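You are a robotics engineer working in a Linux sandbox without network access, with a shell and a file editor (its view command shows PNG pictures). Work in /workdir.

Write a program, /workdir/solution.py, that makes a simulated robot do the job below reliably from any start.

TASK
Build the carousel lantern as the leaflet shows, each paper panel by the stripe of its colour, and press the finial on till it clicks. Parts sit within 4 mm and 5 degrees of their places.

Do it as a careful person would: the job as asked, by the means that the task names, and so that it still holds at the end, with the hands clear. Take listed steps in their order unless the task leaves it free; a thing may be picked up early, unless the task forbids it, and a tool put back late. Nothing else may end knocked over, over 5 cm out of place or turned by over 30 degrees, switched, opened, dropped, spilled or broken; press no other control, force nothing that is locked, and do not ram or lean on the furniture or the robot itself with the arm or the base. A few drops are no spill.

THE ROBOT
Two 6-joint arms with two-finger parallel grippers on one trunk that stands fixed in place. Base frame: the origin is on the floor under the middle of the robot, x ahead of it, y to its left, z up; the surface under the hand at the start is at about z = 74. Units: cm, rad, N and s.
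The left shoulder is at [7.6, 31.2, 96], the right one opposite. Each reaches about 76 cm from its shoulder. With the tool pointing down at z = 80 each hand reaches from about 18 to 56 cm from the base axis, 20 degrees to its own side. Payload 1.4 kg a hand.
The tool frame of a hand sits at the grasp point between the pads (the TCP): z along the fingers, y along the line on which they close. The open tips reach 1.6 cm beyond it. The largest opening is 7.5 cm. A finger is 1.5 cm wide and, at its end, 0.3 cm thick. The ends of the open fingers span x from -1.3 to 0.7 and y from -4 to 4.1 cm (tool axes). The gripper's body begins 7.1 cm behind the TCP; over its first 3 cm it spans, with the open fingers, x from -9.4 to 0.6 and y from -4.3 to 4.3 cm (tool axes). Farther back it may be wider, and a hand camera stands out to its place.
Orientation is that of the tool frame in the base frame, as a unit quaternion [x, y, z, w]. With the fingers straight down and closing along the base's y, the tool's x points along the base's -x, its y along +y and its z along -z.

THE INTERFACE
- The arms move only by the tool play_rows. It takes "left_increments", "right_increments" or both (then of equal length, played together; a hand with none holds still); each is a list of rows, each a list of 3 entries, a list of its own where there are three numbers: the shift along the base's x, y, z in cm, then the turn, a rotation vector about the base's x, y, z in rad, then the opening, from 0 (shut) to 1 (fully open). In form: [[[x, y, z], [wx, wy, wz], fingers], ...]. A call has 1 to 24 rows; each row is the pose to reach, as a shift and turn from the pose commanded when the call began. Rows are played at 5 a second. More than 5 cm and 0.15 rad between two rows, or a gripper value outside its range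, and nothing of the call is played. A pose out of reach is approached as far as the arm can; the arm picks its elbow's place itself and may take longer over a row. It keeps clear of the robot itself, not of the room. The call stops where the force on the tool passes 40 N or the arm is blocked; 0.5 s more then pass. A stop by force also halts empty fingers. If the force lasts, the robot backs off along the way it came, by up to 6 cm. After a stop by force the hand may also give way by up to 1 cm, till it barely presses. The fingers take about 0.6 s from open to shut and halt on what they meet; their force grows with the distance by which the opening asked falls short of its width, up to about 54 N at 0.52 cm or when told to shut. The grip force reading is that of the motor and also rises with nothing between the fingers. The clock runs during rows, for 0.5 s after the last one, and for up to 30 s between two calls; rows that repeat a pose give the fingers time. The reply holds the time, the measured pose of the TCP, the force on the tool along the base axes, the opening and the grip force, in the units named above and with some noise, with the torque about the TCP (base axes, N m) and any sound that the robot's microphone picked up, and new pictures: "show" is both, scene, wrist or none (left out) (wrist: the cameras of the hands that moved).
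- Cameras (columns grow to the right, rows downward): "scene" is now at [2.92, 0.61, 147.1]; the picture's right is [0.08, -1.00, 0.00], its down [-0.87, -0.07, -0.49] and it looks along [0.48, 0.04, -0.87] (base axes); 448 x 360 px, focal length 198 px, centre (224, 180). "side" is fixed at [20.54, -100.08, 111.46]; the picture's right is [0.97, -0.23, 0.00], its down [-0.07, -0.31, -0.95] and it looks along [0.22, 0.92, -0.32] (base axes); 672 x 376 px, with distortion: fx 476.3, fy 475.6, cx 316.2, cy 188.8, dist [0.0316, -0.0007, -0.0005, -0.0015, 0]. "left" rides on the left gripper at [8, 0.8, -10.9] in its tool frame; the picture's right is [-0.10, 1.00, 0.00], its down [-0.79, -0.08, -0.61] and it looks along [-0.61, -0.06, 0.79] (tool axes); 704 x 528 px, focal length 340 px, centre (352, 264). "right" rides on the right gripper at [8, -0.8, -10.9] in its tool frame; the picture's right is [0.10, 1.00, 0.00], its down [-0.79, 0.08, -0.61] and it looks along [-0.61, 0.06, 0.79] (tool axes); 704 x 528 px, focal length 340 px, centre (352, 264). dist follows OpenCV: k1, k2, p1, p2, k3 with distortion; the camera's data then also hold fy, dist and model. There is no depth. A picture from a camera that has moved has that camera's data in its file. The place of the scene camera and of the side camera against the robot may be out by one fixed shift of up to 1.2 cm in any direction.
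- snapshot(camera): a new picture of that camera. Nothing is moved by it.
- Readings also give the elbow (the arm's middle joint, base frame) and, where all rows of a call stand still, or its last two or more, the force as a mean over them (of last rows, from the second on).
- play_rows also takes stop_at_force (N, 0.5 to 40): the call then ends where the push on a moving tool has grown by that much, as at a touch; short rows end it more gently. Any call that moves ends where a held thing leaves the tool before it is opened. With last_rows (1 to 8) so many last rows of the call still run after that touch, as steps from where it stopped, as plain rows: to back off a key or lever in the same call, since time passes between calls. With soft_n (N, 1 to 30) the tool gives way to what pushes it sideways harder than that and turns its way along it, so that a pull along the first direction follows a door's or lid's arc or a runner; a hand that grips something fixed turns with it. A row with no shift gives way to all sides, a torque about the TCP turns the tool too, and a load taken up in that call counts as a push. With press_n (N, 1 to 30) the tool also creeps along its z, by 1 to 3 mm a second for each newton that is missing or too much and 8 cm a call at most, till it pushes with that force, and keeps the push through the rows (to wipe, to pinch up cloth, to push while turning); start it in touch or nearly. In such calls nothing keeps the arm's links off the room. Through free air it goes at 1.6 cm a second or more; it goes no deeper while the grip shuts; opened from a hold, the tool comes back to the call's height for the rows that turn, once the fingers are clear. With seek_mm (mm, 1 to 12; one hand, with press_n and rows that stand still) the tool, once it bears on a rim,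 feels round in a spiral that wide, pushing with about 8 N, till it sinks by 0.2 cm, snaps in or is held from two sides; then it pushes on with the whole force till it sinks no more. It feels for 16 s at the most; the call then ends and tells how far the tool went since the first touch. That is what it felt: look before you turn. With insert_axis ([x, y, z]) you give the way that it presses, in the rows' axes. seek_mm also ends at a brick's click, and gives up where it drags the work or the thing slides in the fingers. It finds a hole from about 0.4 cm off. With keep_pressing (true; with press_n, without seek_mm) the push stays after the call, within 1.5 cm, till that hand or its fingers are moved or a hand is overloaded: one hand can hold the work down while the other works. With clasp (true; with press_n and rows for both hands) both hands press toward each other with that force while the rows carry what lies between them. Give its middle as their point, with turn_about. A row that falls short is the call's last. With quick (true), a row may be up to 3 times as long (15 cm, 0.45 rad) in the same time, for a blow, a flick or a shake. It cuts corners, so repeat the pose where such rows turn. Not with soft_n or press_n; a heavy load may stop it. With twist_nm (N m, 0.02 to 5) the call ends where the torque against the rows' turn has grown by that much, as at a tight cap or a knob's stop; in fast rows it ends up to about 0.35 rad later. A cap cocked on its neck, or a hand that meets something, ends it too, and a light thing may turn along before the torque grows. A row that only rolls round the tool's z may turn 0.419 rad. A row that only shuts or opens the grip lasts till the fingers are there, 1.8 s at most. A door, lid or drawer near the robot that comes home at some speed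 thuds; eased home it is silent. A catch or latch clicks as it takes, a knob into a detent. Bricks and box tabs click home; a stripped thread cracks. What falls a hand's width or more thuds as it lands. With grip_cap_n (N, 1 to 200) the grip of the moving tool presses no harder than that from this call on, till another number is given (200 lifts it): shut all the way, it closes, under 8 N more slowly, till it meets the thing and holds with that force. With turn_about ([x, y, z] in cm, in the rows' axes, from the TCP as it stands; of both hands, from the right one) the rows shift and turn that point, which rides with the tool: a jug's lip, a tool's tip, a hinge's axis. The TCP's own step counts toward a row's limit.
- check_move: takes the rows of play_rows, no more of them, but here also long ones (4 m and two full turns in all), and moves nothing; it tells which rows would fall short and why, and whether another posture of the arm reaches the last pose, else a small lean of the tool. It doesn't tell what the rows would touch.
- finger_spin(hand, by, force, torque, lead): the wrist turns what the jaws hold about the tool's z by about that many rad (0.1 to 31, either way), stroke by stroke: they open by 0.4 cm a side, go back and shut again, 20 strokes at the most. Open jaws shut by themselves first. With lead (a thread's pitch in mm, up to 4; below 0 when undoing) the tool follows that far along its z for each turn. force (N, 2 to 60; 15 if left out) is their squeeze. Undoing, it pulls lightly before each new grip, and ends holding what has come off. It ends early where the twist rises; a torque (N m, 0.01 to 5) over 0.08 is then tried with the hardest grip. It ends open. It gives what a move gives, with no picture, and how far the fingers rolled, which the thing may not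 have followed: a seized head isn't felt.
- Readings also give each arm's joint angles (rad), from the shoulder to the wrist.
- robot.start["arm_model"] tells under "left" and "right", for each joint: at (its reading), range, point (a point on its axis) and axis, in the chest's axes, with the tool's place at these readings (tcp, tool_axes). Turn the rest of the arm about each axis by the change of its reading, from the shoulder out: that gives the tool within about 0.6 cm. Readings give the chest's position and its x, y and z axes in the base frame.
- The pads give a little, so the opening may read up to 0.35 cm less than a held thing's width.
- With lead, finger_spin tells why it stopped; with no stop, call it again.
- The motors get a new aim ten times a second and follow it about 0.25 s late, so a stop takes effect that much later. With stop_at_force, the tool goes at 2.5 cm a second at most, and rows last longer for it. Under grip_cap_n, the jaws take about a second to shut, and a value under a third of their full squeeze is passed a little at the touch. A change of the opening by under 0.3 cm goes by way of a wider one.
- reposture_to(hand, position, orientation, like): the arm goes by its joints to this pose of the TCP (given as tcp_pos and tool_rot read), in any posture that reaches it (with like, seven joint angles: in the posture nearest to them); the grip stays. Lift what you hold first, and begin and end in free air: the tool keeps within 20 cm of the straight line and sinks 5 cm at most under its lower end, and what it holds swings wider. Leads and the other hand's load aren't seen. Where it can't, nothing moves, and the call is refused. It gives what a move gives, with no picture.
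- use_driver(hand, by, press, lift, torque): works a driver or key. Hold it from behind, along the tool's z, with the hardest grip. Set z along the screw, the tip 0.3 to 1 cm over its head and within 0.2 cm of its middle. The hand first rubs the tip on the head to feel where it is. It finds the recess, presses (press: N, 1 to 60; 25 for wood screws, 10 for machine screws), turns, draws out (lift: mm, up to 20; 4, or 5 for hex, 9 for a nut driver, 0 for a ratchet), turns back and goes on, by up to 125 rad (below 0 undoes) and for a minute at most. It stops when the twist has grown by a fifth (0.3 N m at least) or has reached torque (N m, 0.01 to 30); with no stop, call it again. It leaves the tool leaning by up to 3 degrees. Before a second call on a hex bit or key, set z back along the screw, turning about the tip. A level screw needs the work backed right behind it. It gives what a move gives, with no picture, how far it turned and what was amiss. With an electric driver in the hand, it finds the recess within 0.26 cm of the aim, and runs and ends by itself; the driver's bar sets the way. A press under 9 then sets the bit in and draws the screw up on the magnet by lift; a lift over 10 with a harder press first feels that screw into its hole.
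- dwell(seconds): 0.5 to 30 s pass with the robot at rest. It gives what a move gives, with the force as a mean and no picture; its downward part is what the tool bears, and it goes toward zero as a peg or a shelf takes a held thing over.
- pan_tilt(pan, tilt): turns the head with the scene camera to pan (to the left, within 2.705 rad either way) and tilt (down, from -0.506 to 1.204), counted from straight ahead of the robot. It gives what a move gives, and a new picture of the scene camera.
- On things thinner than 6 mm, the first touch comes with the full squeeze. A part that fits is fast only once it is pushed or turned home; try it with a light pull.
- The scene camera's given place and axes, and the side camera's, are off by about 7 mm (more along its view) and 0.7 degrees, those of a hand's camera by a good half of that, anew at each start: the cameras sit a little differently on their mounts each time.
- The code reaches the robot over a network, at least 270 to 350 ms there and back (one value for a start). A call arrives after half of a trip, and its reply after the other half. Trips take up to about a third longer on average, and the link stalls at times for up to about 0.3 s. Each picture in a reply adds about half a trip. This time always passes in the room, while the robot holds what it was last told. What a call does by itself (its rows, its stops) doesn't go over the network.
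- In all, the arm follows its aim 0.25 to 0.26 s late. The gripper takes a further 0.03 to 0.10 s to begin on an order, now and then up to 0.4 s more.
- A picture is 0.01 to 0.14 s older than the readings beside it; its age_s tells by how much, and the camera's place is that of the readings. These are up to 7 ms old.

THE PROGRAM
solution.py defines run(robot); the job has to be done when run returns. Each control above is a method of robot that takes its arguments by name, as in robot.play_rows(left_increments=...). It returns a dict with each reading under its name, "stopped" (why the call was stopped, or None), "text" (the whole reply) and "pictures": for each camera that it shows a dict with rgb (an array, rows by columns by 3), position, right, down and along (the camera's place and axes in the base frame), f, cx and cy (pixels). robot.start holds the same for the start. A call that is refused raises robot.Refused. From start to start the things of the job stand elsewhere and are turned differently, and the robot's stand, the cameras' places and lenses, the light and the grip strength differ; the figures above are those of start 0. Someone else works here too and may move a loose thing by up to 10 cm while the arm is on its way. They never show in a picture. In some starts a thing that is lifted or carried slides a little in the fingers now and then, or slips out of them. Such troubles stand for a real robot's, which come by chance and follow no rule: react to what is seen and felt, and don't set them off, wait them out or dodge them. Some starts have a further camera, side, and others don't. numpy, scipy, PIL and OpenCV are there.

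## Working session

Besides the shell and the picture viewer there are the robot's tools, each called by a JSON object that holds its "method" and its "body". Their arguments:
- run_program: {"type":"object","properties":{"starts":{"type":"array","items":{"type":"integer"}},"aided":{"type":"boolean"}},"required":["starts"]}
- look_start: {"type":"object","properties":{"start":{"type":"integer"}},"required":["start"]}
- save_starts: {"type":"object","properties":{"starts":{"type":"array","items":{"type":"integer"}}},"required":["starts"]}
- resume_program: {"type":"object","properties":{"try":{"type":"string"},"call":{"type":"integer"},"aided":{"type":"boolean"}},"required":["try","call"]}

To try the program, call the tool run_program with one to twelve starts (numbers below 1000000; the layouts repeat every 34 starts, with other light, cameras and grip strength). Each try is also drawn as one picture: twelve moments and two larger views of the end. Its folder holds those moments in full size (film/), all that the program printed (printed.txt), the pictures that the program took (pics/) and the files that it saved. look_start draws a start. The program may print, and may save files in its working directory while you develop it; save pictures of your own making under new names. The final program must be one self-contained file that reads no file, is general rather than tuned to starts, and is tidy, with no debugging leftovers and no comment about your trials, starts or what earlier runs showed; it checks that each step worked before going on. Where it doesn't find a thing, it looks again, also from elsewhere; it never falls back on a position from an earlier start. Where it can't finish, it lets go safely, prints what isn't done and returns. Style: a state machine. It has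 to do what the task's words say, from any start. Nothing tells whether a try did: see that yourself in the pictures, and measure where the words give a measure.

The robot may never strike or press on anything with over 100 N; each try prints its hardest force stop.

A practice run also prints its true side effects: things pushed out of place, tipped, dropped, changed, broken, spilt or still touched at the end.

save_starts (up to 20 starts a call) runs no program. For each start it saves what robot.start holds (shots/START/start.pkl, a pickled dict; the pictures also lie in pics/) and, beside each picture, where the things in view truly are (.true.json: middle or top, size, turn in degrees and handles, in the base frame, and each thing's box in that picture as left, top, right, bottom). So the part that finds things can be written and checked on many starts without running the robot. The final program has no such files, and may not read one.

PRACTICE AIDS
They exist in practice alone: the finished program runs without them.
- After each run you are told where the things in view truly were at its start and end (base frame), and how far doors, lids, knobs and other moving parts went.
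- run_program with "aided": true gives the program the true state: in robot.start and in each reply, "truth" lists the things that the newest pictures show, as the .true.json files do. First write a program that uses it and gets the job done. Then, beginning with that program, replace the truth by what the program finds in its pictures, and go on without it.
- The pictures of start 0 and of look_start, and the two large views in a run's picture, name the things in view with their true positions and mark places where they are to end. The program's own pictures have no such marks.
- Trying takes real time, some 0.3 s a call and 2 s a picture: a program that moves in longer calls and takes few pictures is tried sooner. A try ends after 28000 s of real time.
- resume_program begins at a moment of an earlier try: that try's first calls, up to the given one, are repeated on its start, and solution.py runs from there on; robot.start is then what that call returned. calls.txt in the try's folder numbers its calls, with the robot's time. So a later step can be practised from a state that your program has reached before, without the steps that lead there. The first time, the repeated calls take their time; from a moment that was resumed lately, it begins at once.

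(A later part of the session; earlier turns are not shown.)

```bash
cd /workdir; cat src/arm.py
```

```text
# ---------------------------------------------------------------- one arm

OPEN = 7.5
BACKLASH = np.array([3.6, 1.4, 0.4, 0.4, 1.9, 1.0]) * 1e-3
FRICTION = np.array([7.0, 21.0, 16.0, 14.0, 10.0, 9.0]) * 1e-3      # how far a joint trails its aim
DROOP = np.array([0.0, -3.0, -2.5, 0.0, 0.0, 0.0]) * 1e-3            # the aim at which a joint is unstrained
PULSE = np.array([15.0, 31.0, 22.0, 21.0, 16.0, 12.0]) * 1e-3       # the least pulse of the aim that moves a joint
PULSE_GAIN = np.array([0.35, 0.58, 0.5, 0.47, 0.36, 0.25])          # the share of the rest that the joint follows
SCATTER = np.array([1.8, 2.5, 2.7, 1.5, 1.1, 0.8]) * 1e-3           # how far it is off after a pulse
STIFFNESS = np.array([80.0, 80.0, 80.0, 10.0, 10.0, 10.0]) * 100    # N cm / rad
FEELERS = [1, 3, 4]
SAG = np.array([0.9, 1.1, 4.5, 13.0]) * 1e-3
SLACK = 2e-3
BENDING = np.array([3.0, 2.5, 2.0, 3.0, 5.0, 2.0]) * 1e-3


def finger_balls():
    """Balls that fill a finger whose pad is the plane y = 0."""
    rows = []
    for z, radius in ((1.38, 0.22), (0.95, 0.22), (0.5, 0.25), (0.0, 0.25), (-0.5, 0.28), (-1.1, 0.35),
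                      (-1.8, 0.5), (-2.7, 0.7), (-3.8, 0.95), (-5.0, 1.1), (-6.1, 1.15)):
        far = np.interp(z, (-5.1, -4.1, -1.8, 0.0, 1.6), (-9.5, -6.3, -3.2, -1.5, -0.6)) + radius
        count = int((0.7 - radius - far) / (1.5 * radius)) + 2
        rows += [(x, radius, z, radius) for x in np.linspace(far, 0.7 - radius, count)]
    return np.array(rows)


FINGER_BALLS = finger_balls()
PALM_BALLS = np.array([(x, y, -8.4, 1.5) for x in (-0.9, -3.2, -5.6, -7.9) for y in (-3.2, -1.1, 1.1, 3.2)]
                      + [(-0.1, y, -6.8, 0.85) for y in np.linspace(-3.6, 3.6, 9)]
                      + [(x, y, -7.1, 0.9) for x in (-1.6, -3.1, -4.6, -6.1, -7.6) for y in (-1.3, 0, 1.3)]
                      + [(-4.4, 0, -11.5, 3.2), (-4.4, 0, -14.5, 3.1), (-4.4, 0, -17.5, 3.1)]
                      + [(x, 0, -13.2 + 0.1 * x, 0.9) for x in (0.0, 1.7, 3.4, 5.1)])


def gravity_torques(hand, q):
    _, p, axes = chain(hand, q)
    centres = np.array([(p[1] + p[2]) / 2, (p[2] + p[3]) / 2, (p[3] + p[4]) / 2, p[4] - 5.3 * axes[5]])
    weights = np.array([1.5, 1.0, 0.45, 1.2]) * 0.0981
    levers = [weights[j - 1:] @ (centres[j - 1:] - p[j]) for j in range(1, 5)]
    return np.array([lever[0] * axis[1] - lever[1] * axis[0] for lever, axis in zip(levers, axes[1:])])


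def moved_balls(T, balls):
    return np.column_stack([apply(T, balls[:, :3]), balls[:, 3]])


class Arm:
    """What an arm's readings mean, and how to aim it so that it truly arrives."""

    def __init__(self, rig, hand):
        self.rig, self.world, self.hand = rig, rig.world, hand
        self.world.arms.append(self)
        self.mount = Body(self.world, hand + " mount")
        self.world.put(self.mount, pose(shoulder(hand)), [1.5, 1.5, 1.0, 0.007, 0.007, 0.0])
        self.slots = self.world.reserve(self, 22)
        self.errors = np.concatenate([np.zeros(6), SAG, BACKLASH, np.zeros(6)])
        sigma = np.concatenate([[0.025, 0.025, 0.025, 0.05, 0.04, 0.05], 0.4 * SAG + 4e-4,
                                0.25 * BACKLASH + 2e-4, [SLACK] * 6])
        self.world.covariance[self.slots, self.slots] = np.diag(sigma ** 2)
        self.camera = Body(self.world, hand + " camera")
        self.world.put(self.camera, camera_mount(hand), [0.25, 0.25, 0.6, 0.008, 0.008, 0.008], self)
        self.read = self.joints_in(rig.robot.start)
        self.aim = self.read.copy()
        self.play, self.lean = np.zeros(6), np.zeros(6)
        self.trail, self.pulse = np.array([DROOP + FRICTION, DROOP - FRICTION]), np.array([PULSE, PULSE])
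        self.grip, self.opening, self.held = OPEN, OPEN, None
        self.refresh()
        self.world.measure(None, self, self.tool, np.diag([1.5, 1.5, 1.5, 0, 0, 0]), np.zeros(6))

    # ---- as a node of the world

    def basis(self, q, play):
        G = np.zeros((6, 22))
        G[:, :6] = G[:, 16:] = np.eye(6)
        G[1:5, 6:10] = np.diag(gravity_torques(self.hand, q))
        G[:, 10:16] = -np.diag(play)
        return G

    def refresh(self):
        G = self.basis(self.read, self.play)
        self.joints = self.read + G @ self.errors
        self.offset = self.mount.local @ pose(-shoulder(self.hand))
        self.tool, points, axes = self.chain(self.joints)
        self.twists = np.vstack([np.cross(points, axes).T, axes.T]) @ G

    def chain(self, q):
        T, points, axes = chain(self.hand, q)
        return self.offset @ T, apply(self.offset, points), axes @ self.offset[:3, :3].T

    def tool_at(self, q):
        return self.offset @ forward(self.hand, q)

    def joints_for(self, tool):
        return inverse(self.hand, inv(self.offset) @ tool)

    def margin(self, q):
        """How much room the joints have in this true posture; negative when it is out of reach."""
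        return -1.0 if q is None else joint_margin(q - self.joints + self.read)

    def pose(self):
        return self.tool

    def jacobian(self):
        J = self.mount.jacobian()
        J[:, self.slots] = self.twists
        return J

    def correct(self, step):
        self.errors += step[self.slots]
        self.refresh()

    def hand_balls(self, opening):
        fingers = [(FINGER_BALLS + [0, opening / 2, 0, 0]) * [1, side, 1, 1] for side in (-1, 1)]
        return np.vstack(fingers + [PALM_BALLS, [8.3, 0.8 * SIDE[self.hand], -12.2, 2.0]])

    def balls(self, q=None, local=None):
        """Balls that fill the arm, and those given in the tool's frame, with these joints."""
        T, p, axes = self.chain(self.joints if q is None else q)
        links = [(*(p[1] + share * (p[2] - p[1])), 4.5) for share in (0.5, 0.75, 1.0)]
        links += [(*(p[3] + share * (p[2] + 5.0 * UP - p[3])), 4.2) for share in (0.0, 0.2, 0.4, 0.6, 0.8, 1.0)]
        links.append((*(p[4] + 7.0 * axes[4] + 0.3 * (p[3] - p[4])), 4.6))
        return np.vstack([moved_balls(T, self.hand_balls(self.opening) if local is None else local), links])

    # ---- readings

    def joints_in(self, reply):
        """The joints as read, from all that a reply tells of them."""
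        q = joints_from_reading(self.hand, reply[self.hand + "_joint angles"])
        T = forward(self.hand, q)
        turn = Rotation.from_quat(reply[self.hand + "_tool_rot"]).as_matrix()
        miss = np.concatenate([reply[self.hand + "_tcp_pos"] - T[:3, 3], rotvec(turn @ T[:3, :3].T)])
        trust = np.repeat([1 / 0.015, 1 / 0.0014], 3)
        J = jacobian(self.hand, q) * trust[:, None]
        return q + np.linalg.solve(J.T @ J + np.eye(6) / 0.0012 ** 2, J.T @ (miss * trust))

    def note(self, read, play=None):
        """Takes in a new reading; what the model cannot explain fades as the arm moves on."""
        change = read - self.read
        self.play = np.clip(self.play + change / BACKLASH, -1, 1) if play is None else play
        keep = math.exp(-np.abs(change).max() / 0.3)
        slack = slice(self.slots.stop - 6, self.slots.stop)
        P = self.world.covariance
        P[slack] *= keep
        P[:, slack] *= keep
        P[slack, slack] += np.diag((1 - keep ** 2) * SLACK ** 2 + np.minimum(0.15 * np.abs(change), 5e-4) ** 2)
        self.errors[16:] *= keep
        self.read = read
        self.refresh()

    def calm(self):
        """The aim that leaves all joints at rest where they are."""
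        return self.read + self.trail.mean(0)

    # ---- moving

    def send(self, aims, **options):
        """Plays rows that aim at these joints; false if the arm was stopped or fell short."""
        for k in range(0, len(aims), 24):
            start = forward(self.hand, self.aim)
            poses = [forward(self.hand, q) for q in aims[k:k + 24]]
            rows = [[(T[:3, 3] - start[:3, 3]).tolist(), rotvec(T[:3, :3] @ start[:3, :3].T).tolist(),
                     self.grip / OPEN] for T in poses]
            self.reply = self.rig.call("play_rows", **{self.hand + "_increments": rows}, **options)
            self.aim = aims[k:k + 24][-1].copy()
            if self.reply["stopped"] or "out of reach" in self.reply["text"]:
                self.note(self.joints_in(self.reply))
                self.aim, self.lean = self.read.copy(), np.zeros(6)
                if not self.reply["stopped"]:
                    self.aim_anew()
                return False
        return True

    def aim_anew(self):
        """After a move that fell short the robot's aim is not known: this sets it to where the arm is."""
        T = forward(self.hand, self.aim)
        with contextlib.suppress(self.rig.robot.Refused):
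            self.rig.call("reposture_to", hand=self.hand, position=T[:3, 3].tolist(),
                          orientation=Rotation.from_matrix(T[:3, :3]).as_quat().tolist(),
                          like=list(self.reply[self.hand + "_joint angles"]))

    def in_steps(self, aims):
        """The same aims, with rows put in between where one would be too long."""
        rows, last = [], self.aim
        for q in np.clip(aims, JOINT_LOW + 0.003, JOINT_HIGH - 0.003):
            A, B = forward(self.hand, last), forward(self.hand, q)
            count = int(max(distance(A, B) / 4.8, angle(A, B) / 0.144)) + 1
            rows += [last + (q - last) * (k + 1) / count for k in range(count)]
            last = q
        return rows

    def follow(self, path, rest=1, free=True):
        """Takes the true joints along a path, a row for each point, leading each joint by its friction."""
        aims, last, play = [], self.joints, self.play.copy()
        edge, stretch = last.copy(), np.zeros(6)
        for q in path:
            going = np.abs(q - edge) > 0.0015
            lean = np.where(going, np.sign(q - edge), self.lean)
            stretch = np.where(lean == self.lean, stretch, 0.0) + np.abs(q - last)
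            edge = np.where(going, q, edge)
            play, self.lean, last = np.where(going, lean, play), lean, q
            aims.append(q - self.basis(q, play) @ self.errors + ((1 + np.outer([1, -1], lean)) * self.trail).mean(0))
        before = self.read
        if not self.send(self.in_steps(aims + [aims[-1]] * rest)):
            return False
        read = self.joints_in(self.reply)
        self.note(read, np.where(stretch > 0.012, play, np.clip(self.play + (read - before) / BACKLASH, -1, 1)))
        if free:
            which = (self.lean < 0).astype(int), np.arange(6)
            news = np.clip(self.aim - self.read - self.trail[which], -0.5 * FRICTION, 0.5 * FRICTION)
            self.trail[which] += 0.2 * (stretch > 0.03) * news
        else:
            self.strained()
        return True

    def strained(self):
        """A push bends the arm in ways that its readings do not show."""
        slack = slice(self.slots.stop - 6, self.slots.stop)
        self.world.covariance[slack, slack] += np.diag(np.square(BENDING))

    def line(self, goals, step):
        """The joints along straight ways of the tool through these poses, or None if they leave the arm's reach."""
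        path = []
        for start, goal in zip([self.tool] + goals, goals):
            count = int(max(distance(start, goal) / step, angle(start, goal) / (0.04 * step))) + 1
            path += [self.joints_for(between(start, goal, (k + 1) / count)) for k in range(count)]
        return path if min(map(self.margin, path)) > min(0.0, self.margin(self.joints) - 0.01) else None

    def glide(self, goals, step, free=True):
        path = self.line(goals, step)
        return path is not None and self.follow(path, free=free)

    def nudge(self, change):
        """Knocks some joints on by small steps, with one short pulse of their aims, and leaves all calm."""
        way = np.sign(change) * (np.abs(change) > 3e-4)
        wanted = np.abs(way) * (change + BACKLASH * (way - self.play))
        which = (way < 0).astype(int), np.arange(6)
        calm, before = self.calm(), self.read
        self.lean = np.zeros(6)
        if not self.send(self.in_steps([calm, calm + way * self.pulse[which] + wanted / PULSE_GAIN, calm + wanted])):
            return False
        self.note(self.joints_in(self.reply))
        log('    nudge', wanted * 1e3, (self.read - before) * 1e3, self.pulse[which] * 1e3)  #D
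        short = way * (wanted - self.read + before) / PULSE_GAIN
        self.pulse[which] = np.clip(self.pulse[which] + 0.3 * short, 0.6 * PULSE, 1.6 * PULSE)
        return True

    def levers(self, point):
        """How a frame that rides on the tool shifts and turns with each joint."""
        J = jacobian(self.hand, self.joints)
        J[:3] -= hat(self.tool[:3, :3] @ point[:3, 3]) @ J[3:]
        return J

    def fall(self, point):
        """The shift of such a frame when the shoulder alone lowers it by 1 cm."""
        J = self.levers(point)
        return -J[:3, 1] / J[2, 1]

    def miss(self, point, goal, tolerance, height=0.0):
        """How far such a frame is from its goal, and what each joint does about it, in tolerances.

        With a height, it is to be so far up the arc on which the shoulder would lower it to the goal.
        """
        here, skew = self.tool @ point, np.eye(6)
        error = np.concatenate([goal[:3, 3] - here[:3, 3], rotvec(goal[:3, :3] @ here[:3, :3].T)])
        if height:
            error[:3] -= height * self.fall(point)
            skew[:2, 2] = self.fall(point)[:2]
        weigh = np.kron(np.eye(2), goal[:3, :3].T) @ skew / np.asarray(tolerance, float)[:, None]
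        return weigh @ error, weigh @ self.levers(point)

    def is_at(self, *target):
        return np.abs(self.miss(*target)[0]).max() <= 1.0

    def settle(self, *target, tries=5):
        """Nudges the joints that help most until the frame is within the tolerance (in the goal's axes)."""
        for _ in range(tries):
            if self.is_at(*target):
                break
            error, J = self.miss(*target)
            options = []
            for used in list(itertools.product((0.0, 1.0), repeat=6))[1:]:
                A = J * used
                change = np.linalg.solve(A.T @ A + np.eye(6) / 0.03 ** 2, A.T @ error)
                change *= min(1.0, 0.03 / max(np.abs(change).max(), 1e-9))
                risk = np.square(A).sum(0) @ (SCATTER ** 2 + np.square(0.25 * change))
                options.append((np.square(error - A @ change).sum() + risk, change))
            left, change = cheapest(options)
            if left > 0.85 * error @ error or not self.nudge(change):
                break
        return self.is_at(*target)

    def feel(self, point, shifts, step=0.2):
        """Takes such a frame through small shifts with only the shoulder and the soft wrist, ready for a touch."""
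        J, path, last = self.levers(point)[:3, FEELERS], [], np.zeros(3)
        for shift in shifts:
            for s in np.linspace(last, shift, int(np.linalg.norm(shift - last) / step) + 2)[1:]:
                path.append(self.joints + np.eye(6)[:, FEELERS] @ np.linalg.solve(J, s))
            last = shift
        self.lean = np.zeros(6)
        return self.follow(path, free=False)

    def press(self, point, force):
        """Pushes such a frame down with about this force."""
        push = -force * self.levers(point)[2] / STIFFNESS
        if self.send(self.in_steps([self.calm() + push + FRICTION * np.sign(push) * [0, 1, 1, 0, 0, 0]] * 3)):
            self.note(self.joints_in(self.reply))
        self.strained()

    def relax(self):
        """Takes the strain off the joints, so that the hand will not jump when it lets go."""
        self.lean = np.zeros(6)
        if self.send(self.in_steps([self.calm()])):
            self.note(self.joints_in(self.reply))

    def fingers(self, width, force=None):
        """Opens or shuts the grip to this width, with the arm at rest."""
        self.grip = min(width, OPEN)
        options = {} if force is None else {"grip_cap_n": force}
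        if self.send([self.aim] * (4 if width == 0.0 else 2), **options):
            self.note(self.joints_in(self.reply))


class Rig:
    """The robot with its two arms and its cameras."""

    def __init__(self, robot):
        self.robot, self.world = robot, World()
        self.arms = [Arm(self, hand) for hand in HANDS]
        self.head = Body(self.world, "scene camera")
        self.has_clicked = False

    def listen(self, reply):
        sounds = [line for line in reply["text"].splitlines() if line.startswith("heard")]
        self.has_clicked |= any("snap" in sound or "click" in sound for sound in sounds)
        return reply

    def call(self, name, **arguments):
        reply = self.listen(getattr(self.robot, name)(**arguments))
        for arm in self.arms:
            arm.opening = float(reply[arm.hand + "_opening"])
            if arm.hand + "_increments" not in arguments:
                read = arm.joints_in(reply)
                if distance(forward(arm.hand, read), forward(arm.hand, arm.read)) > 0.06:
                    arm.note(read)
        return reply

    def other(self, arm):
        return self.arms[1 - self.arms.index(arm)]

    def look(self, arm):
        data = self.listen(self.robot.snapshot(camera=arm.hand))["pictures"][arm.hand]
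        read = inverse(arm.hand, camera_pose(data) @ inv(camera_mount(arm.hand)))
        if read is not None and np.abs(read - arm.read).max() < 0.05:
            arm.note(read)
        rail = [(0.3, y, z) for y in np.linspace(-3, 3, 13) for z in (-7.6, -8.2, -8.8)]
        return Picture(self.world, arm.camera, data, apply(arm.tool, rail))

    def look_from_above(self):
        data = self.robot.snapshot(camera="scene")["pictures"]["scene"]
        self.world.put(self.head, camera_pose(data), [0.5, 0.5, 0.8, 0.012, 0.012, 0.012])
        slab = [(x, y, 86.0) for x in range(6, 15, 2) for y in range(-16, 17, 4)]
        return Picture(self.world, self.head, data, np.array(slab))
```

```bash
cd /workdir; cat src/plan.py src/choice.py
```

```text
# ---------------------------------------------------------------- keeping clear of things

SAFE = 1.3
BACK_OFF = 4.0


def backed_off(tool, by=BACK_OFF):
    return tool @ pose((0, 0, -by))


def shape_balls(shape):
    """Balls that roughly fill a shape's solids."""
    rows = []
    for *centre, hx, hy, hz, is_round in shape.solids:
        half = np.array([hx, hy, hz])
        radius = max(half.min(), 0.2)
        spans = np.maximum(half - radius, 0.0)
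        steps = [np.linspace(-s, s, int(math.ceil(2 * s / max(1.4 * radius, 1.2) - 0.01)) + 1) for s in spans]
        points = np.array(list(itertools.product(*steps)))
        if is_round:
            points[:, :2] *= np.minimum(1.0, spans[0] / (np.hypot(*points[:, :2].T) + 1e-9))[:, None]
        rows.append(np.column_stack([points + centre, np.full(len(points), radius)]))
    return np.vstack(rows)


def balls_gap(a, b):
    return float((cdist(a[:, :3], b[:, :3]) - a[:, 3:] - b[:, 3]).min(initial=99.0))


class Room:
    """The room that one arm has, with a given opening of its grip and what it carries."""

    def __init__(self, arm, opening=None, load=None, ignore=(), partner=None):
        self.arm = arm
        things = [b for b in arm.world.things() if not any(b.rides_on(node) for node in (arm, *ignore))]
        self.solids = Solids([(b.shape, b.pose()) for b in things])
        self.local = arm.hand_balls(arm.opening if opening is None else opening)
        self.local[:, 3] += np.clip(-0.07 * self.local[:, 2], 0.0, 0.5)
        if load is not None:
            self.local = np.vstack([self.local, moved_balls(load[1], shape_balls(load[0]))])
        self.partner = arm.rig.other(arm).balls() if partner is None else partner

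    @classmethod
    def now(cls, arm, **options):
        return cls(arm, load=None if arm.held is None else (arm.held.shape, arm.held.local), **options)

    def gap(self, q):
        if self.arm.margin(q) < 0.01:
            return -9.0
        balls = self.arm.balls(q, self.local)
        return min(self.solids.gap(balls), balls_gap(balls, self.partner) - 1.2)

    def gap_at(self, *tools):
        return min(self.gap(self.arm.joints_for(T)) for T in tools)

    def way_out(self, tool):
        """A pose straight behind this one where the hand has room, or as much as it gets."""
        best, best_gap = backed_off(tool), -8.0
        for by in np.arange(BACK_OFF, 13.0):
            gap = self.gap_at(backed_off(tool, by))
            if gap > best_gap + 0.15:
                best, best_gap = backed_off(tool, by), gap
            if gap > SAFE + 0.2 or gap < best_gap - 0.3:
                break
        return best

    @staticmethod
    def span(a, b):
        """At most how far anything on the arm travels between two postures."""
        return float(np.linalg.norm((b - a) * [55, 55, 50, 36, 30, 16]))

    def is_free(self, a, b, ends):
        length, done = self.span(a, b), 0.0
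        while done < length:
            q = a + (b - a) * done / length
            need = min([SAFE] + [gap - 0.2 + 0.04 * self.span(q, end) for end, gap in ends])
            gap = self.gap(q)
            if gap < need:
                return False
            done += max(1.0, gap - 0.5)
        return True

    def route(self, start, goal):
        """Postures to go by in straight joint moves (two random trees that meet), or None."""
        ends = [(q, min(self.gap(q), SAFE)) for q in (start, goal)]
        if self.is_free(start, goal, ends):
            return [start, goal]
        trees = [[[start]], [[goal]]]
        for attempt in range(500):
            grown, waiting = trees[attempt % 2], trees[1 - attempt % 2]
            if attempt < 6:
                branch = grown[0]
                T = self.arm.tool_at(branch[0])
                q = self.arm.joints_for(shifted(T, (5 * UP, -6 * T[:3, 2], 10 * UP)[attempt // 2]))
            else:
                branch = grown[RANDOM.integers(len(grown))]
                q = branch[-1] + RANDOM.normal(size=6) * [0.2, 0.2, 0.25, 0.3, 0.25, 0.4] * RANDOM.uniform(0.2, 1.3)
            if self.gap(q) > min(SAFE, ends[attempt % 2][1]) and self.is_free(branch[-1], q, ends):
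                grown.append(branch + [q])
                for far in sorted(waiting, key=lambda b: self.span(b[-1], q))[:3]:
                    if self.is_free(q, far[-1], ends):
                        way = grown[-1] + far[::-1]
                        return self.shortened(way[::-1] if attempt % 2 else way, ends)
        return None

    def shortened(self, way, ends):
        for _ in range(3):
            k = 1
            while k < len(way) - 1:
                nearer = (way[k - 1] + 2 * way[k] + way[k + 1]) / 4
                if self.is_free(way[k - 1], way[k + 1], ends):
                    del way[k]
                    continue
                if self.is_free(way[k - 1], nearer, ends) and self.is_free(nearer, way[k + 1], ends):
                    way[k] = nearer
                k += 1
        return way

    def paced(self, way):
        """A point for each row along a route: slower near things, at corners and at the ends."""
        path = []
        for a, b in zip(way, way[1:]):
            A, B = self.arm.tool_at(a), self.arm.tool_at(b)
            length = max(distance(A, B), 0.6 * self.span(a, b), 32 * angle(A, B), 1e-3)
            done = 0.0
            while done < length:
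                room = self.gap(a + (b - a) * done / length)
                done += min(4.3, 1.2 + 1.2 * max(room, 0.0), 1.5 + done, 0.8 + 0.55 * (length - done))
                path.append(a + (b - a) * min(done / length, 1.0))
        return path


def viewpoint(hand, target, reach, azimuth, slant, offside):
    """The tool pose whose camera sees the target from this far, this much off the fingers' direction."""
    ray = np.array([math.sin(slant) * math.cos(azimuth), math.sin(slant) * math.sin(azimuth), -math.cos(slant)])
    R = down(azimuth, slant - offside)
    return pose(target - reach * ray - R @ camera_mount(hand)[:3, 3], R)


def strain(arm, q, least=0.055):
    """A cost for postures near the joints' ends or with the arm stretched out."""
    margin = arm.margin(q)
    return math.inf if margin < least else 6.0 * max(0.0, 0.3 - margin) ** 2 / 0.09


def share_in_sight(arm, q, points, solids, partner):
    """The share of these points that the arm's camera would see from this posture."""
    camera = arm.tool_at(q) @ arm.camera.local
    seen, eye = apply(inv(camera), points), camera[:3, 3]
    balls = np.vstack([arm.balls(q), partner])
    balls = balls[np.linalg.norm(balls[:, :3] - eye, axis=1) > balls[:, 3] + 2.5]
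    framed = (np.abs(seen[:, :2]) < seen[:, 2:] * [0.95, 0.7]).all(1)
    return float(np.mean(framed & ~balls_hide(balls, points, eye, 0.4) & ~solids.hide(points, eye, 0.0)))


def best_view(arm, points, reach, wish, through=(), partner=None, lowest=TABLE_Z):
    """A free posture from which the camera sees these points; `wish` prices its azimuth and slant."""
    room = Room.now(arm, partner=partner)
    solids = Solids([(b.shape, b.pose()) for b in arm.world.things() if b not in through])
    options = []
    for azimuth, slant in itertools.product(np.arange(-180, 180, 15) * DEGREE, np.arange(12, 85, 9) * DEGREE):
        price = wish(azimuth, slant)
        for scale, offside in itertools.product((0.85, 1.0, 1.2, 1.45, 1.8), (8, 22, 36)) if price < 12 else ():
            q = arm.joints_for(viewpoint(arm.hand, points.mean(0), scale * reach, azimuth, slant, offside * DEGREE))
            cost = price + strain(arm, q) + 3 * abs(math.log(scale))
            if cost < math.inf:
                options.append((cost + 0.01 * room.span(q, arm.joints), q))
    best, best_cost = None, math.inf
    for cost, q in sorted(options, key=lambda option: option[0]):
        if cost >= best_cost:
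            break
        if arm.tool_at(q)[2, 3] > lowest and room.gap(q) > SAFE + 0.4:
            cost += 8 * (1 - share_in_sight(arm, q, points, solids, room.partner))
            if cost < best_cost:
                best, best_cost = q, cost
    return best


def liking(azimuth=None, slant=45 * DEGREE, weight=1.0):
    """A wish for views from about this direction."""
    def price(a, s):
        off = 0.0 if azimuth is None else wrap(a - azimuth)
        return weight * (np.square(off / 0.5) + np.square((s - slant) / 0.3))
    return price


# ---------------------------------------------------------------- choosing hands and grips

HOVER = 1.8
NOBODY = np.zeros((0, 4))
PASSING = 7.0      # the cost of passing a part from hand to hand
MEETING = np.array([36.0, 0.0, 102.0])


def effort(room, *tools, lenient=False):
    """A cost for having the tool at all these poses; infinite where it cannot be."""
    joints = [room.arm.joints_for(T) for T in tools]
    cost = max(strain(room.arm, q, 0.025 if lenient else 0.055) for q in joints)
    for q in joints if cost < math.inf else ():
        gap = room.gap(q)
        if gap < (-0.15 if lenient else 0.05):
            return math.inf
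        cost += 1.5 * max(0.0, 0.8 - gap)
    return cost


def picks(part):
    """The ways in which the part can be taken, the best first: cost, arm, hold and grip.

    A hold is the tool's pose in the part's frame.
    """
    found = []
    for arm in part.kit.rig.arms:
        room = Room(arm, part.width + part.spare, ignore=[part], partner=NOBODY)
        for grip, turn in itertools.product(part.grips, part.turns):
            tool = part.pose() @ turn @ grip.pose
            if arm.margin(arm.joints_for(tool)) > 0.0:
                cost = effort(room, tool, backed_off(tool), shifted(tool, part.rise() * UP))
                cost += sum(4.0 for bad in part.bad_holds if distance(bad, tool) < 2.0 and angle(bad, tool) < 0.35)
                if cost < math.inf:
                    found.append((cost + grip.cost, arm, turn @ grip.pose, grip))
    return sorted(found, key=lambda option: option[0])


class Placing:
    """The ways in which the hands can get a part to one of some places."""

    def __init__(self, part, places):
        self.part, self.places, self.rig = part, places, part.kit.rig
        self.rooms = {arm: Room(arm, part.width + part.spare / 2, ignore=[part], partner=NOBODY) for arm in self.rig.arms}
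        self.hands = {arm: arm.hand_balls(part.width + part.spare) for arm in self.rig.arms}
        self.by_grip = {}

    def direct(self, arm, hold, lenient=False):
        """The least cost of placing the part with this hold, and the part's pose then."""
        options = []
        for goal in (place @ turn for place in self.places for turn in self.part.turns):
            tool = goal @ hold
            above = shifted(tool, (self.part.entry + HOVER) * UP)
            options.append((effort(self.rooms[arm], tool, backed_off(tool, 2.5), above, lenient=lenient), goal))
        return cheapest(options)

    def cost(self, arm, grip):
        if (arm, grip) not in self.by_grip:
            self.by_grip[arm, grip] = self.direct(arm, self.part.squared(grip.pose))[0]
        return self.by_grip[arm, grip]

    def least_cost(self, enough=2.5):
        """The cost of placing the part in the best grip for that, or in one that is good enough."""
        least = math.inf
        for grip, arm in itertools.product(sorted(self.part.grips, key=lambda grip: grip.cost), self.rig.arms):
            if least > enough:
                least = min(least, self.cost(arm, grip))
        return least

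    def passing(self, starts, limit=math.inf):
        """The best way on from one of these (cost, arm, hold) by the other hand.

        Gives the cost, that arm and hold, the other hand's hold and the part's pose when it is passed.
        """
        part, best, tried = self.part, (limit,), 0
        if min((start[0] for start in starts), default=math.inf) + PASSING >= limit:
            return (math.inf,)
        pairs = [(cost + PASSING + grip.cost + self.cost(self.rig.other(arm), grip), arm, hold, turn @ grip.pose)
                 for cost, arm, hold in starts for grip in part.grips for turn in part.turns[::1 + part.sides // 12]]
        for cost, arm, hold, new_hold in sorted(pairs, key=lambda pair: pair[0])[:4000]:
            if cost + 1.0 >= best[0] or tried > 40:
                break
            if self.has_room(arm, hold, new_hold):
                price, *meeting = self.meeting(arm, hold, new_hold)
                best, tried = cheapest([best, (cost + price, arm, hold, new_hold, *meeting)]), tried + 1
        return best if len(best) > 1 else (math.inf,)

    def passing_twice(self, starts):
        """The same, where the part has to come back to the first hand in a new hold."""
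        new_holds = [turn @ grip.pose for grip in self.part.grips for turn in self.part.turns[::1 + self.part.sides // 6]]
        for cost, arm, hold in starts[:8] if self.least_cost() < math.inf else ():
            middles = [(cost + PASSING, self.rig.other(arm), new) for new in new_holds if self.has_room(arm, hold, new)]
            for _ in range(4):
                best = self.passing(middles)
                if best[0] == math.inf:
                    break
                price, *meeting = self.meeting(arm, hold, best[2])
                if price < math.inf:
                    return best[0] + price, arm, hold, best[2], *meeting
                middles = [middle for middle in middles if middle[2] is not best[2]]
        return (math.inf,)

    def has_room(self, giver, hold, new_hold):
        """Whether both hands can have hold of the part at once, and each can back off."""
        return all(balls_gap(moved_balls(backed_off(hold, one), self.hands[giver]),
                             moved_balls(backed_off(new_hold, two), self.hands[self.rig.other(giver)])) > 1.5
                   for one, two in ((0.0, 0.0), (0.0, BACK_OFF), (BACK_OFF, 0.0)))

    def meeting(self, giver, hold, new_hold):
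        """The best pose of the part for the other hand to take it in: cost and pose."""
        taker, part = self.rig.other(giver), self.part
        easy = [down(-0.9 * SIDE[arm.hand], 0.8) @ T[:3, :3].T for arm, T in ((giver, hold), (taker, new_hold))]
        mean = Rotation.from_matrix(easy).mean().as_matrix()
        options = []
        for scatter in RANDOM.normal(size=(300, 6)).clip(-2, 2) * [4.0, 4.0, 3.0, 0.5, 0.5, 0.5]:
            T = pose(MEETING + scatter[:3], rot(scatter[3:]) @ mean) @ pose(-(hold[:3, 3] + new_hold[:3, 3]) / 2)
            cost = strain(giver, giver.joints_for(T @ hold)) + 0.6 * tilt_of(T)
            if cost < math.inf:
                options.append((cost + strain(taker, taker.joints_for(T @ new_hold)), T))
        for cost, T in sorted(options, key=lambda option: option[0])[:25]:
            for arm, mine, theirs in ((giver, hold, new_hold), (taker, new_hold, hold)):
                if cost < math.inf:
                    waiting = self.rig.other(arm)
                    partner = waiting.balls(waiting.joints_for(T @ theirs), waiting.hand_balls(part.width))
                    room = Room(arm, part.width + part.spare, ignore=[part], partner=partner)
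                    cost += effort(room, T @ mine, backed_off(T @ mine))
            if cost < math.inf and self.rooms[giver].solids.gap(moved_balls(T, part.balls)) > 2.0:
                return cost, T
        return (math.inf,)

    def best_way(self, starts, direct):
        best = cheapest([direct, self.passing(starts, direct[0])])
        return best if best[0] < math.inf else self.passing_twice(starts)

    def best_pick(self):
        """The best way to begin: cost, arm and hold."""
        starts = picks(self.part)
        direct = cheapest([(cost + self.cost(arm, grip), arm, hold) for cost, arm, hold, grip in starts])
        return self.best_way([start[:3] for start in starts[:60]], direct)[:3]


# ---------------------------------------------------------------- choosing how to slide the rack or the base

SLIDES = sorted(((x, y, 0.0) for x in np.arange(-12.0, 3.0, 2.0) for y in np.arange(-10.0, 11.0, 2.5) if x or y),
                key=np.linalg.norm)


def can_slide(carrier, goal):
    """Whether the carrier gets to this pose over the table without running into anything."""
    kit = carrier.kit
    others, table = kit.beside(carrier), Solids([(b.shape, b.pose()) for b in (kit.table, kit.trunk) if b.is_known()])
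    least = min(others.gap(carrier.all_balls(carrier.pose())) - 0.05, 1.0)
    for share in np.linspace(0.0, 1.0, int(distance(carrier.pose(), goal)) + 2)[1:]:
        balls = carrier.all_balls(between(carrier.pose(), goal, share))
        if others.gap(balls) < least or table.gap(balls + [0, 0, 1.5, 0]) < 1.0:
            return False
    return bool(kit.on_the_table(balls[:, :3]).mean() > 0.9)


def best_handle(carrier, goal):
    """The best way to drag the carrier to this pose by something that sits in it: cost, arm, handle and hold."""
    options = []
    for handle in (member for member, _ in carrier.family() if member.is_snug and member.parent is carrier):
        for cost, arm, hold, _ in picks(handle)[:40]:
            for share in (0.5, 1.0, 1.15):
                with supposing(carrier, between(carrier.pose(), goal, share)):
                    room, tool = Room(arm, handle.width + handle.spare, ignore=[handle], partner=NOBODY), handle.pose() @ hold
                    cost += effort(room, tool, backed_off(tool)) / 3
            options.append((cost + 0.5 * (tool[2, 3] - TABLE_Z), arm, handle, hold))
    return cheapest(options)


def best_slide(carrier, hardship, enough):
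    """Where to slide the carrier so that the hardship (a cost) is least; None if it is best left where it is."""
    options = [(hardship(), None)]
    for shift in SLIDES if options[0][0] > enough else ():
        price, goal = 1.0 + 0.5 * np.linalg.norm(shift), shifted(carrier.pose(), shift)
        if price + enough / 2 > cheapest(options)[0]:
            break
        if can_slide(carrier, goal):
            with supposing(carrier, goal):
                cost = price + hardship()
            log('  slide', carrier.name, np.array(shift), cost)  #D
            if cost < cheapest(options)[0] and best_handle(carrier, goal)[0] < math.inf:
                options.append((cost, goal))
    return cheapest(options)[1]


def hardest_placing(kit):
    """The cost of the hardest of all placings that are yet to come."""
    worst = 0.0
    with contextlib.ExitStack() as built:
        for part in kit.to_do():
            place = part.next_places()[0]
            if worst < math.inf:
                worst = max(worst, Placing(part, [place]).least_cost())
            built.enter_context(supposing(part, place, True))
    return worst
```

```bash
cd /workdir; cat src/parts.py
```

```text
# ---------------------------------------------------------------- the parts, and how they may be held

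UNNOTICED = np.array([0.08, 0.08, 0.08, 0.008, 0.008, 0.008])      # how far anything may have shifted unseen
SLIDE = np.array([0.1, 0.03, 0.1, 0.006, 0.04, 0.006])             # how a part shifts between the pads (tool axes)
SNUG = np.array([0.03, 0.03, 0.01, 0.003, 0.003, 0.02])            # the play of a tenon in its hole
ON_EDGE = (0.4, 0.22)                                              # how a part on uneven ground is raised and tilted


@contextlib.contextmanager
def supposing(thing, T, is_placed=False):
    """For a while the thing counts as standing at this pose."""
    before = thing.parent, thing.local, thing.is_placed
    thing.parent, thing.local, thing.is_placed = None, T, is_placed
    try:
        yield
    finally:
        thing.parent, thing.local, thing.is_placed = before


def resting(height, count=1, span=2 * math.pi, lean=0.0):
    """A way to rest on a level surface: with the origin this high, leaning so far, and turned in equal steps."""
    yaws = (np.arange(count) - (count - 1) / 2) * span / count
    return [np.array([pose(height * UP, rot_z(yaw) @ rot_y(lean)) for yaw in yaws])]


class Thing(Body):
    """Something on the table. It is searched for in steps of `step`; its height and tilt vary by `wobble`."""

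    proof, hue_proof = GOOD_FIT, 0.25     # how well its outline and its colours have to fit where it is first found

    def __init__(self, kit, name, shape, rests, step, wobble=(0.003, 1e-4)):
        super().__init__(kit.world, name, shape)
        self.kit, self.rests, self.step, self.wobble = kit, rests, step, wobble
        self.balls = shape_balls(shape)
        self.is_stowed = False      # it stands in a hole or a slot, and moves only with its parent
        self.is_missed = False      # it has to be looked for before it is used
        self.is_placed, self.last_seen = False, None
        self.slid = HERE            # how far the robot has slid it

    def all_balls(self, T):
        """Balls that fill the thing and its riders when it has this pose."""
        return np.vstack([moved_balls(T @ local, member.balls) for member, local in self.family()])

    def forget(self):
        """It is not where it was thought to be."""
        self.last_seen = self.pose()[:3, 3]
        self.parent, self.local, self.is_stowed, self.is_snug = None, None, False, False

    def on_the_level(self, shift, turn, wobble):
        """The covariance of a move over the surface that the thing stands on."""
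        return self.spread((shift, shift, wobble[0], wobble[1], wobble[1], turn), pose(self.pose()[:3, 3]))

    def leeway(self):
        """Covariances of how it may have moved since it was last seen: as a rule, and at worst."""
        return self.on_the_level(0.08, 0.008, (0.003, 1e-4)), self.on_the_level(1.2, 0.1, self.wobble)

    def is_sure(self):
        base = self.kit.base
        return self.is_known() and base.is_known() and np.trace(self.world.doubt(base, self)[:3, :3]) < 0.45 ** 2


class Grip:
    """A tool pose in a part's frame that puts the pads, this far beyond the TCP, on a point."""

    def __init__(self, point, yaw, pitch, depth, cost=0.0, roll=0):
        R = down(yaw * DEGREE, pitch * DEGREE, roll * DEGREE)
        self.pose, self.cost = pose(np.array(point, float) - depth * R[:, 2], R), cost + abs(roll) / 6


class Part(Thing):
    """A piece of the lantern. Its `tips` go `entry` deep into its place; it is lifted by `lift` to come free."""

    sides, width, spare, force = 24, 1.0, 2.4, 54
    lift, entry, tips = 2.0, 1.0, [(0.0, 0.0, 0.0)]
    aim = (0.08, 0.08, 0.2, 0.03, 0.03, 0.3)      # how well it is lined up over its place
    ways_in = ("plain", "stir")
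    fits_snugly, has_flanks = False, True

    def __init__(self, kit, name, shape, rests, step=0.8, wobble=(0.03, 0.005)):
        super().__init__(kit, name, shape, rests, step, wobble)
        self.turns = [pose(turn=rot_z(2 * math.pi * k / self.sides)) for k in range(self.sides)]
        self.mouth = pose(np.mean(self.tips, 0))
        self.home, self.bad_holds = None, []
        body = Solids([(shape, HERE)])
        hand = kit.rig.arms[0].hand_balls(self.width + self.spare)
        self.grips = [g for g in self.ways_to_hold() if body.gap(moved_balls(g.pose, hand)) > 0.25]

    def ways_to_hold(self):
        raise NotImplementedError

    def places(self):
        """The poses in which the part may end."""
        raise NotImplementedError

    def next_places(self):
        return self.places()

    def bearers(self):
        """The things to be measured when the part goes to its place."""
        return [self.kit.base]

    def rise(self):
        """How far it has to be lifted to come free."""
        return max(self.lift, self.entry + 1.0) if self.parent is self.kit.base else self.lift

    def squared(self, hold):
        """What becomes of a hold when the pads have centred the part and turned it square to themselves."""
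        across = hold[:3, 1] * [1.0, 1.0, 0.0]
        across = unit(across if self.sides > 4 else across * (np.abs(across) == np.abs(across).max()))
        R, pads = rot(np.cross(hold[:3, 1], across)) @ hold[:3, :3], apply(hold, UP)
        return pose(pads - (pads @ across) * across - R[:, 2], R)

    def come_square(self, arm):
        """Takes in that the part lies flat between the pads of the hand that holds it."""
        hold = self.squared(inv(self.local))
        pads = pose(apply(hold, UP), np.array([np.cross(hold[:3, 1], UP), hold[:3, 1], UP]).T)
        A = adjoint(inv(pads))
        firmness = np.square([0.0, 1 / 0.06, 0.0, self.has_flanks / 0.012, 0.0, (self.sides <= 4) / 0.012])
        self.world.measure(arm, self, inv(hold), (A.T * firmness) @ A, np.zeros(6))

    def nearest_place(self, goal):
        """The end pose, as now known, that is most like this one."""
        place = min(self.places(), key=lambda T: distance(T, goal))
        if self.sides > 4:
            return place @ pose(turn=rot_z(yaw_of(inv(place) @ goal)))
        return min((place @ turn for turn in self.turns), key=lambda T: angle(T, goal))

    def over(self, goal):
        """How far the tips are from where they belong: the most that one is off to the side, and too high."""
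        miss = apply(inv(goal) @ self.pose(), self.tips) - self.tips
        return float(np.hypot(miss[:, 0], miss[:, 1]).max()), float(miss[:, 2].max())

    def is_in(self, goal):
        aside, height = self.over(goal)
        return aside < 0.35 and height < self.entry - 0.27

    def is_right(self):
        """Whether it sits in its place, with a margin to what is asked."""
        goal, middle = self.nearest_place(self.pose()), pose(self.balls[:, :3].mean(0))
        return (max(distance(goal, self.pose()), distance(goal @ middle, self.pose() @ middle)) < 0.33
                and angle(goal, self.pose()) < 4.5 * DEGREE)

    def leeway(self):
        unnoticed = self.spread(UNNOTICED)
        if isinstance(self.parent, Arm):
            slide = self.spread(SLIDE, self.parent.tool)
            return slide + 0.1 * unnoticed, 30 * slide
        if self.is_stowed:
            return (0.1 * unnoticed, 0 * unnoticed) if self.is_snug else (unnoticed, 9 * unnoticed)
        return unnoticed, self.on_the_level(1.0, 0.1, ON_EDGE)


class Light(Part):
    sides, width, spare, force, entry, proof = 36, 3.6, 2.0, 30, WELL_DEPTH, 0.74
    aim = (0.08, 0.08, 0.2, 0.04, 0.04, 0.3)

    def ways_to_hold(self):
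        return [Grip((0, 0, 1.25 + 0.004 * abs(pitch)), 0, pitch, 1.2, abs(pitch - 20) / 20, roll)
                for pitch in (-30, -15, 0, 15, 28, 38, 46) for roll in (0, -9, 9, -17, 17)]

    def places(self):
        wells = [self.kit.base.pose() @ pose((0, y, -WELL_DEPTH)) for y in (-WELL, WELL)]
        taken = [light.pose() for light in self.kit.lights if light.is_placed and light is not self]
        return [well for well in wells if all(distance(well, T) > 2.5 for T in taken)]


class Spindle(Part):
    width, lift, entry, tips = 1.6, TENON + 1.0, TENON, [(0.0, 0.0, -TENON)]
    ways_in, fits_snugly = ("stir",), True

    def ways_to_hold(self):
        return [Grip((0, 0, 1.9), 0, pitch, 0.6, abs(pitch - 28) / 20) for pitch in (-30, -15, 15, 28, 38, 46, 78)]

    def places(self):
        return [self.kit.base.pose()]


class Carousel(Part):
    width, lift, entry, tips = 1.4, 4.5, 1.5, [(0.0, 0.0, -1.5)]

    def ways_to_hold(self):
        return [Grip((0, 0, 1.3), 0, pitch, 0.9, abs(pitch - 15) / 20) for pitch in (0, 15, 28, 38, 46)]

    def places(self):
        return [pose(apply(self.kit.spindle.pose(), SPINDLE_HEIGHT * UP), self.kit.base.pose()[:3, :3])]

    def bearers(self):
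        return [self.kit.base, self.kit.spindle]


class Post(Part):
    sides, width, spare, lift, entry, tips = 1, 1.8, 2.0, TENON + 1.0, TENON, [(0.0, 0.0, -TENON)]
    aim = (0.08, 0.08, 0.2, 0.03, 0.03, 0.025)
    ways_in, fits_snugly = ("stir", "lean"), True

    def ways_to_hold(self):
        return [Grip((0, 0, z), yaw, pitch, 0.3, z / 5 + abs(pitch - 28) / 25) for yaw in (0, 90, 180, 270)
                for z in (4, 6.5, 9, 11.5) for pitch in (-70, -55, -40, -20, 0, 15, 28, 40, 52, 65, 78)]

    def places(self):
        sockets = [self.kit.base.pose() @ pose(turn=rot_z(k * QUARTER)) @ pose((-SOCKET, SOCKET, 0)) for k in range(4)]
        taken = [post.pose() for post in self.kit.posts if post.is_placed and post is not self]
        return [socket for socket in sockets if all(distance(socket, T) > 2.5 for T in taken)]

    def next_places(self):
        """The socket that is hardest to get at from the rack's side, while few posts are in the way."""
        side = math.copysign(0.5, self.kit.rack.pose()[1, 3])
        return [max(self.places(), key=lambda T: T[0, 3] - side * T[1, 3])]


class Panel(Part):
    sides, width, spare, lift, entry = 2, 0.35, 2.4, 3.6, POST_HEIGHT
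    tips = [(0.0, -PANEL_HALF, 0.0), (0.0, PANEL_HALF, 0.0)]
    aim = (0.06, 0.08, 0.2, 0.015, 0.03, 0.008)
    ways_in = ("plain", "rock", "plain", "stir")

    def __init__(self, kit, colour):
        super().__init__(kit, colour + " panel", panel_shape(colour), resting(0.17, 24, lean=QUARTER), 1.2)
        self.colour = colour

    def ways_to_hold(self):
        return [Grip((0, y, PANEL_HEIGHT - 0.7), 90, pitch, 0.8, abs(y) / 4 + abs(pitch - 15) / 40)
                for y in (-4.5, -2.2, 0, 2.2, 4.5) for pitch in (-45, -30, -15, 0, 15, 30, 45, 55, 65, 75)]

    def places(self):
        return [self.kit.base.pose() @ pose(turn=rot_z(STRIPES.index(self.colour) * QUARTER)) @ pose((SOCKET, 0, 0))]


class Frame(Part):
    sides, width, spare, lift, entry = 4, 1.8, 2.4, 2.5, 1.3
    tips = [(x, y, 0.0) for x in (-SOCKET, SOCKET) for y in (-SOCKET, SOCKET)]
    aim = (0.1, 0.1, 0.2, 0.015, 0.015, 0.01)

    def ways_to_hold(self):
        return [Grip((x, 0, 0.62 + 0.003 * pitch), 0, pitch, 1.25, abs(pitch - 10) / 20)
                for x in (-3.1, 2.4) for pitch in (0, 12, 24, 36)]

    def places(self):
        return [self.kit.base.pose() @ pose((0, 0, POST_HEIGHT))]


class Finial(Part):
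    width, spare, entry, proof, has_flanks = 2.8, 2.0, 1.0, 0.78, False

    def ways_to_hold(self):
        return [Grip((0, 0, 2.05), 0, pitch, 0.8, abs(pitch - 10) / 20) for pitch in range(-105, 121, 15)]

    def places(self):
        return [self.kit.frame.pose() @ pose((0, 0, FRAME_THICKNESS))]

    def bearers(self):
        return [self.kit.base, self.kit.frame]


class Bar(Part):
    """The rack's bar, which holds the posts and serves as a handle."""

    sides, width, spare, lift = 2, 3.2, 2.0, 0.0

    def ways_to_hold(self):
        return [Grip((x, 0, 1.35), 0, pitch, 0.9, abs(pitch - 20) / 20)
                for x in (-9.5, -5.8, 0, 5.8, 9.5) for pitch in (0, 15, 28, 40)]


class Kit:
    """All things on the table, and the search for them in a picture."""

    def __init__(self, rig):
        self.rig, self.world = rig, rig.world
        self.trunk = Body(self.world, "trunk", trunk_shape())
        self.world.put(self.trunk, HERE, np.zeros(6))
        self.table = Thing(self, "table", table_shape(), resting(0.0, 5, 0.25), 2.0)
        self.table.proof = FAIR_FIT
        self.leaflet = Thing(self, "leaflet", leaflet_shape(), resting(0.0, 9, 0.9, 0.49), 2.0, (0.3, 0.02))
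        self.base = Thing(self, "base", base_shape(), resting(BASE_TOP - TABLE_Z, 36), 1.5)
        self.rack = Thing(self, "rack", rack_shape(), resting(BOARD_TOP - TABLE_Z, 36), 1.5)
        self.tray = Thing(self, "tray", tray_shape(), resting(BOARD_TOP - TABLE_Z, 9, 1.2), 1.5)
        self.lights = [Light(self, "tea light %d" % k, light_shape(), resting(0.0)) for k in (1, 2)]
        self.spindle = Spindle(self, "spindle", spindle_shape(), resting(0.8, 24, lean=QUARTER))
        self.carousel = Carousel(self, "carousel", carousel_shape(), resting(5.8) + resting(3.6), 1.0, (0.7, 0.06))
        self.posts = [Post(self, "post %d" % k, post_shape(), resting(0.9, 36, lean=QUARTER)) for k in (1, 2, 3, 4)]
        self.panels = [Panel(self, colour) for colour in RACK_ORDER]
        self.frame = Frame(self, "top frame", frame_shape(), resting(0.9, 12, QUARTER), 1.0, (0.4, 0.05))
        self.finial = Finial(self, "finial", finial_shape(), resting(0.0) + resting(1.35, 16, lean=QUARTER))
        self.steps = [self.lights, [self.spindle], [self.carousel], self.posts, self.panels, [self.frame], [self.finial]]
        self.steps = [list(s) for s in self.steps]  #D
        self.parts = [part for step in self.steps for part in step]

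        self.stow(Bar(self, "rack's bar", bar_shape(), []), self.rack, pose((0, BAR_Y, 0)), 0.1 * SNUG)
        self.stow(self.spindle, self.rack, pose((*SPINDLE_AT, TENON + 0.05)), 1.3 * SNUG)
        for post, x in zip(self.posts, RACK_SLOTS):
            self.stow(post, self.rack, pose((x, BAR_Y, TENON + 0.05)), 1.3 * SNUG)
        self.stow_panels()

    def stow(self, part, parent, local, sigma, is_snug=True):
        self.world.put(part, local, sigma, parent)
        part.is_stowed, part.is_snug = True, is_snug

    def stow_panels(self):
        for panel, x in zip(self.panels, RACK_SLOTS):
            self.stow(panel, self.rack, pose((x, PANEL_Y, 0)), (0.08, 0.12, 0.02, 0.002, 0.03, 0.01), False)

    def sort_panels(self, picture):
        """Tells by their colours which panel stands in which slot of the rack."""
        slots = np.array([inv(picture.camera.pose()) @ panel.pose() for panel in self.panels])
        scores = {panel: picture.colour_score(panel.shape.spots[panel.shape.spots[:, 2] > 10], slots, 1.0)
                  for panel in self.panels}
        self.panels[:] = max(itertools.permutations(self.panels),
                             key=lambda order: sum(scores[panel][k] for k, panel in enumerate(order)))
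        log('  order', [p.colour for p in self.panels], np.array([scores[p] for p in self.panels]))  #D
        self.stow_panels()

    def fix(self, part):
        """The part is in its place for good."""
        if part.fits_snugly:
            self.stow(part, self.base, inv(self.base.pose()) @ part.nearest_place(part.pose()), SNUG)
        part.is_placed = part.is_stowed = True

    def to_do(self):
        return [part for part in self.parts if not part.is_placed]

    def next_parts(self):
        """What is left of the first step that is not done."""
        steps = [[part for part in step if not part.is_placed] for step in self.steps]
        return next((step for step in steps if step), [])

    def loose(self):
        """What stands about by itself, the big things first."""
        parts = [part for part in self.parts if not part.is_stowed and not isinstance(part.parent, Arm)]
        return [self.base, self.rack, self.tray] + parts

    def loose_near(self, point):
        return [thing for thing in self.loose() if thing.is_known()
                and balls_gap(moved_balls(thing.pose(), thing.balls), np.array([[*point[:2], TABLE_Z, 0.0]])) < 13.0]

    def on_the_table(self, points):
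        if not self.table.is_known():
            return np.ones(len(points), bool)
        return (np.abs(apply(inv(self.table.pose()), points)[:, :2]) < TABLE_HALF).all(1)

    def grid(self, step, centre=None):
        """Points of the table within the robot's view, or near a point."""
        low, high = ((17, -75), (85, 62)) if centre is None else (centre[:2] - 13, centre[:2] + 13)
        points = np.mgrid[low[0]:high[0]:step, low[1]:high[1]:step, TABLE_Z:TABLE_Z + 1].reshape(3, -1).T
        return points[self.on_the_table(points)]

    def carriers(self, thing, points):
        """For points of the table: the height of the surface that this thing would find there, and whose it is."""
        heights, owners = np.full(len(points), TABLE_Z), np.full(len(points), None)
        boards = [(self.tray, BOARD_HALF), (self.rack, BOARD_HALF)]
        for carrier, half in boards + [(self.base, BASE_HALF)] * (thing.last_seen is not None):
            if isinstance(thing, Part) and carrier.is_known():
                on = (np.abs(apply(inv(carrier.pose()), points)[:, :2]) < half).all(1)
                heights[on], owners[on] = carrier.pose()[2, 3], carrier
        return heights, owners

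    def resting_poses(self, thing, rest, points):
        """The poses in which a thing rests in this way at these points of the table."""
        points = np.column_stack([points[:, :2], self.carriers(thing, points)[0]])
        poses = np.tile(rest, (len(points), 1, 1))
        poses[:, :3, 3] += np.repeat(points, len(rest), 0)
        return poses

    def beside(self, thing):
        """The solids of all else that stands on the table."""
        return Solids([(b.shape, b.pose()) for b in self.world.things()
                       if not b.rides_on(thing) and b not in (self.table, self.trunk)])

    def guesses(self, picture, thing, centre=None):
        """The likeliest poses of a thing by the colours in a picture, where no other thing stands; the best first."""
        others, points, found = self.beside(thing), self.grid(thing.step, centre), []
        for rest in thing.rests:
            some = picture.likeliest(thing, self.resting_poses(thing, rest, points), thing.step)
            log('    guess', thing.name, [(round(s, 2), *T[:2, 3].round().tolist()) for s, T in some])  #D
            if isinstance(thing, Part):
                some = [(score, T) for score, T in some if others.gap(moved_balls(T, thing.balls)) > -0.9
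                        and picture.frames(apply(T, thing.balls[:, :3])).all()]
            found += [(score, T) for score, T in some if score > 0.7 * some[0][0]]
        return [T for _, T in sorted(found, key=lambda guess: -guess[0])]

    def discover(self, picture, thing, centre=None):
        """Searches a picture for a thing and measures it; the world stays as it is if the thing is not found."""
        options = []
        for T in self.guesses(picture, thing, centre):
            heights, owners = self.carriers(thing, around(T[:3, 3], 1.7))
            wobble = np.maximum(thing.wobble, ON_EDGE) if np.ptp(heights) > 0.1 else thing.wobble
            with supposing(thing, T):
                sighting = Sighting(picture, thing, thing.on_the_level(thing.step, 0.12, wobble))
            log('      try', T[:3, 3], np.degrees(tilt_of(T)), sighting.found, sighting.found and sighting.colour())  #D
            if sighting.found > thing.proof and sighting.colour() > thing.hue_proof:
                options.append((0.06 * tilt_of(T) - sighting.found, T, sighting, owners[-1]))
        if options:
            _, T, sighting, owner = cheapest(options)
            self.world.put(thing, T, np.zeros(6))
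            sighting.take_in(True)
            if owner in (self.rack, self.base):
                self.world.attach(thing, owner)
            log('    FOUND', thing.name, sighting.found, show(thing.pose()))  #D
        return bool(options)

    def spot(self, picture, thing):
        """Measures a thing where it is thought to be or, if it is loose and not there, nearby."""
        if not thing.is_known():
            return self.discover(picture, thing)
        found = picture.locate(thing)
        if found is False and thing in self.loose():
            return self.discover(picture, thing, thing.pose()[:3, 3])
        return found
```

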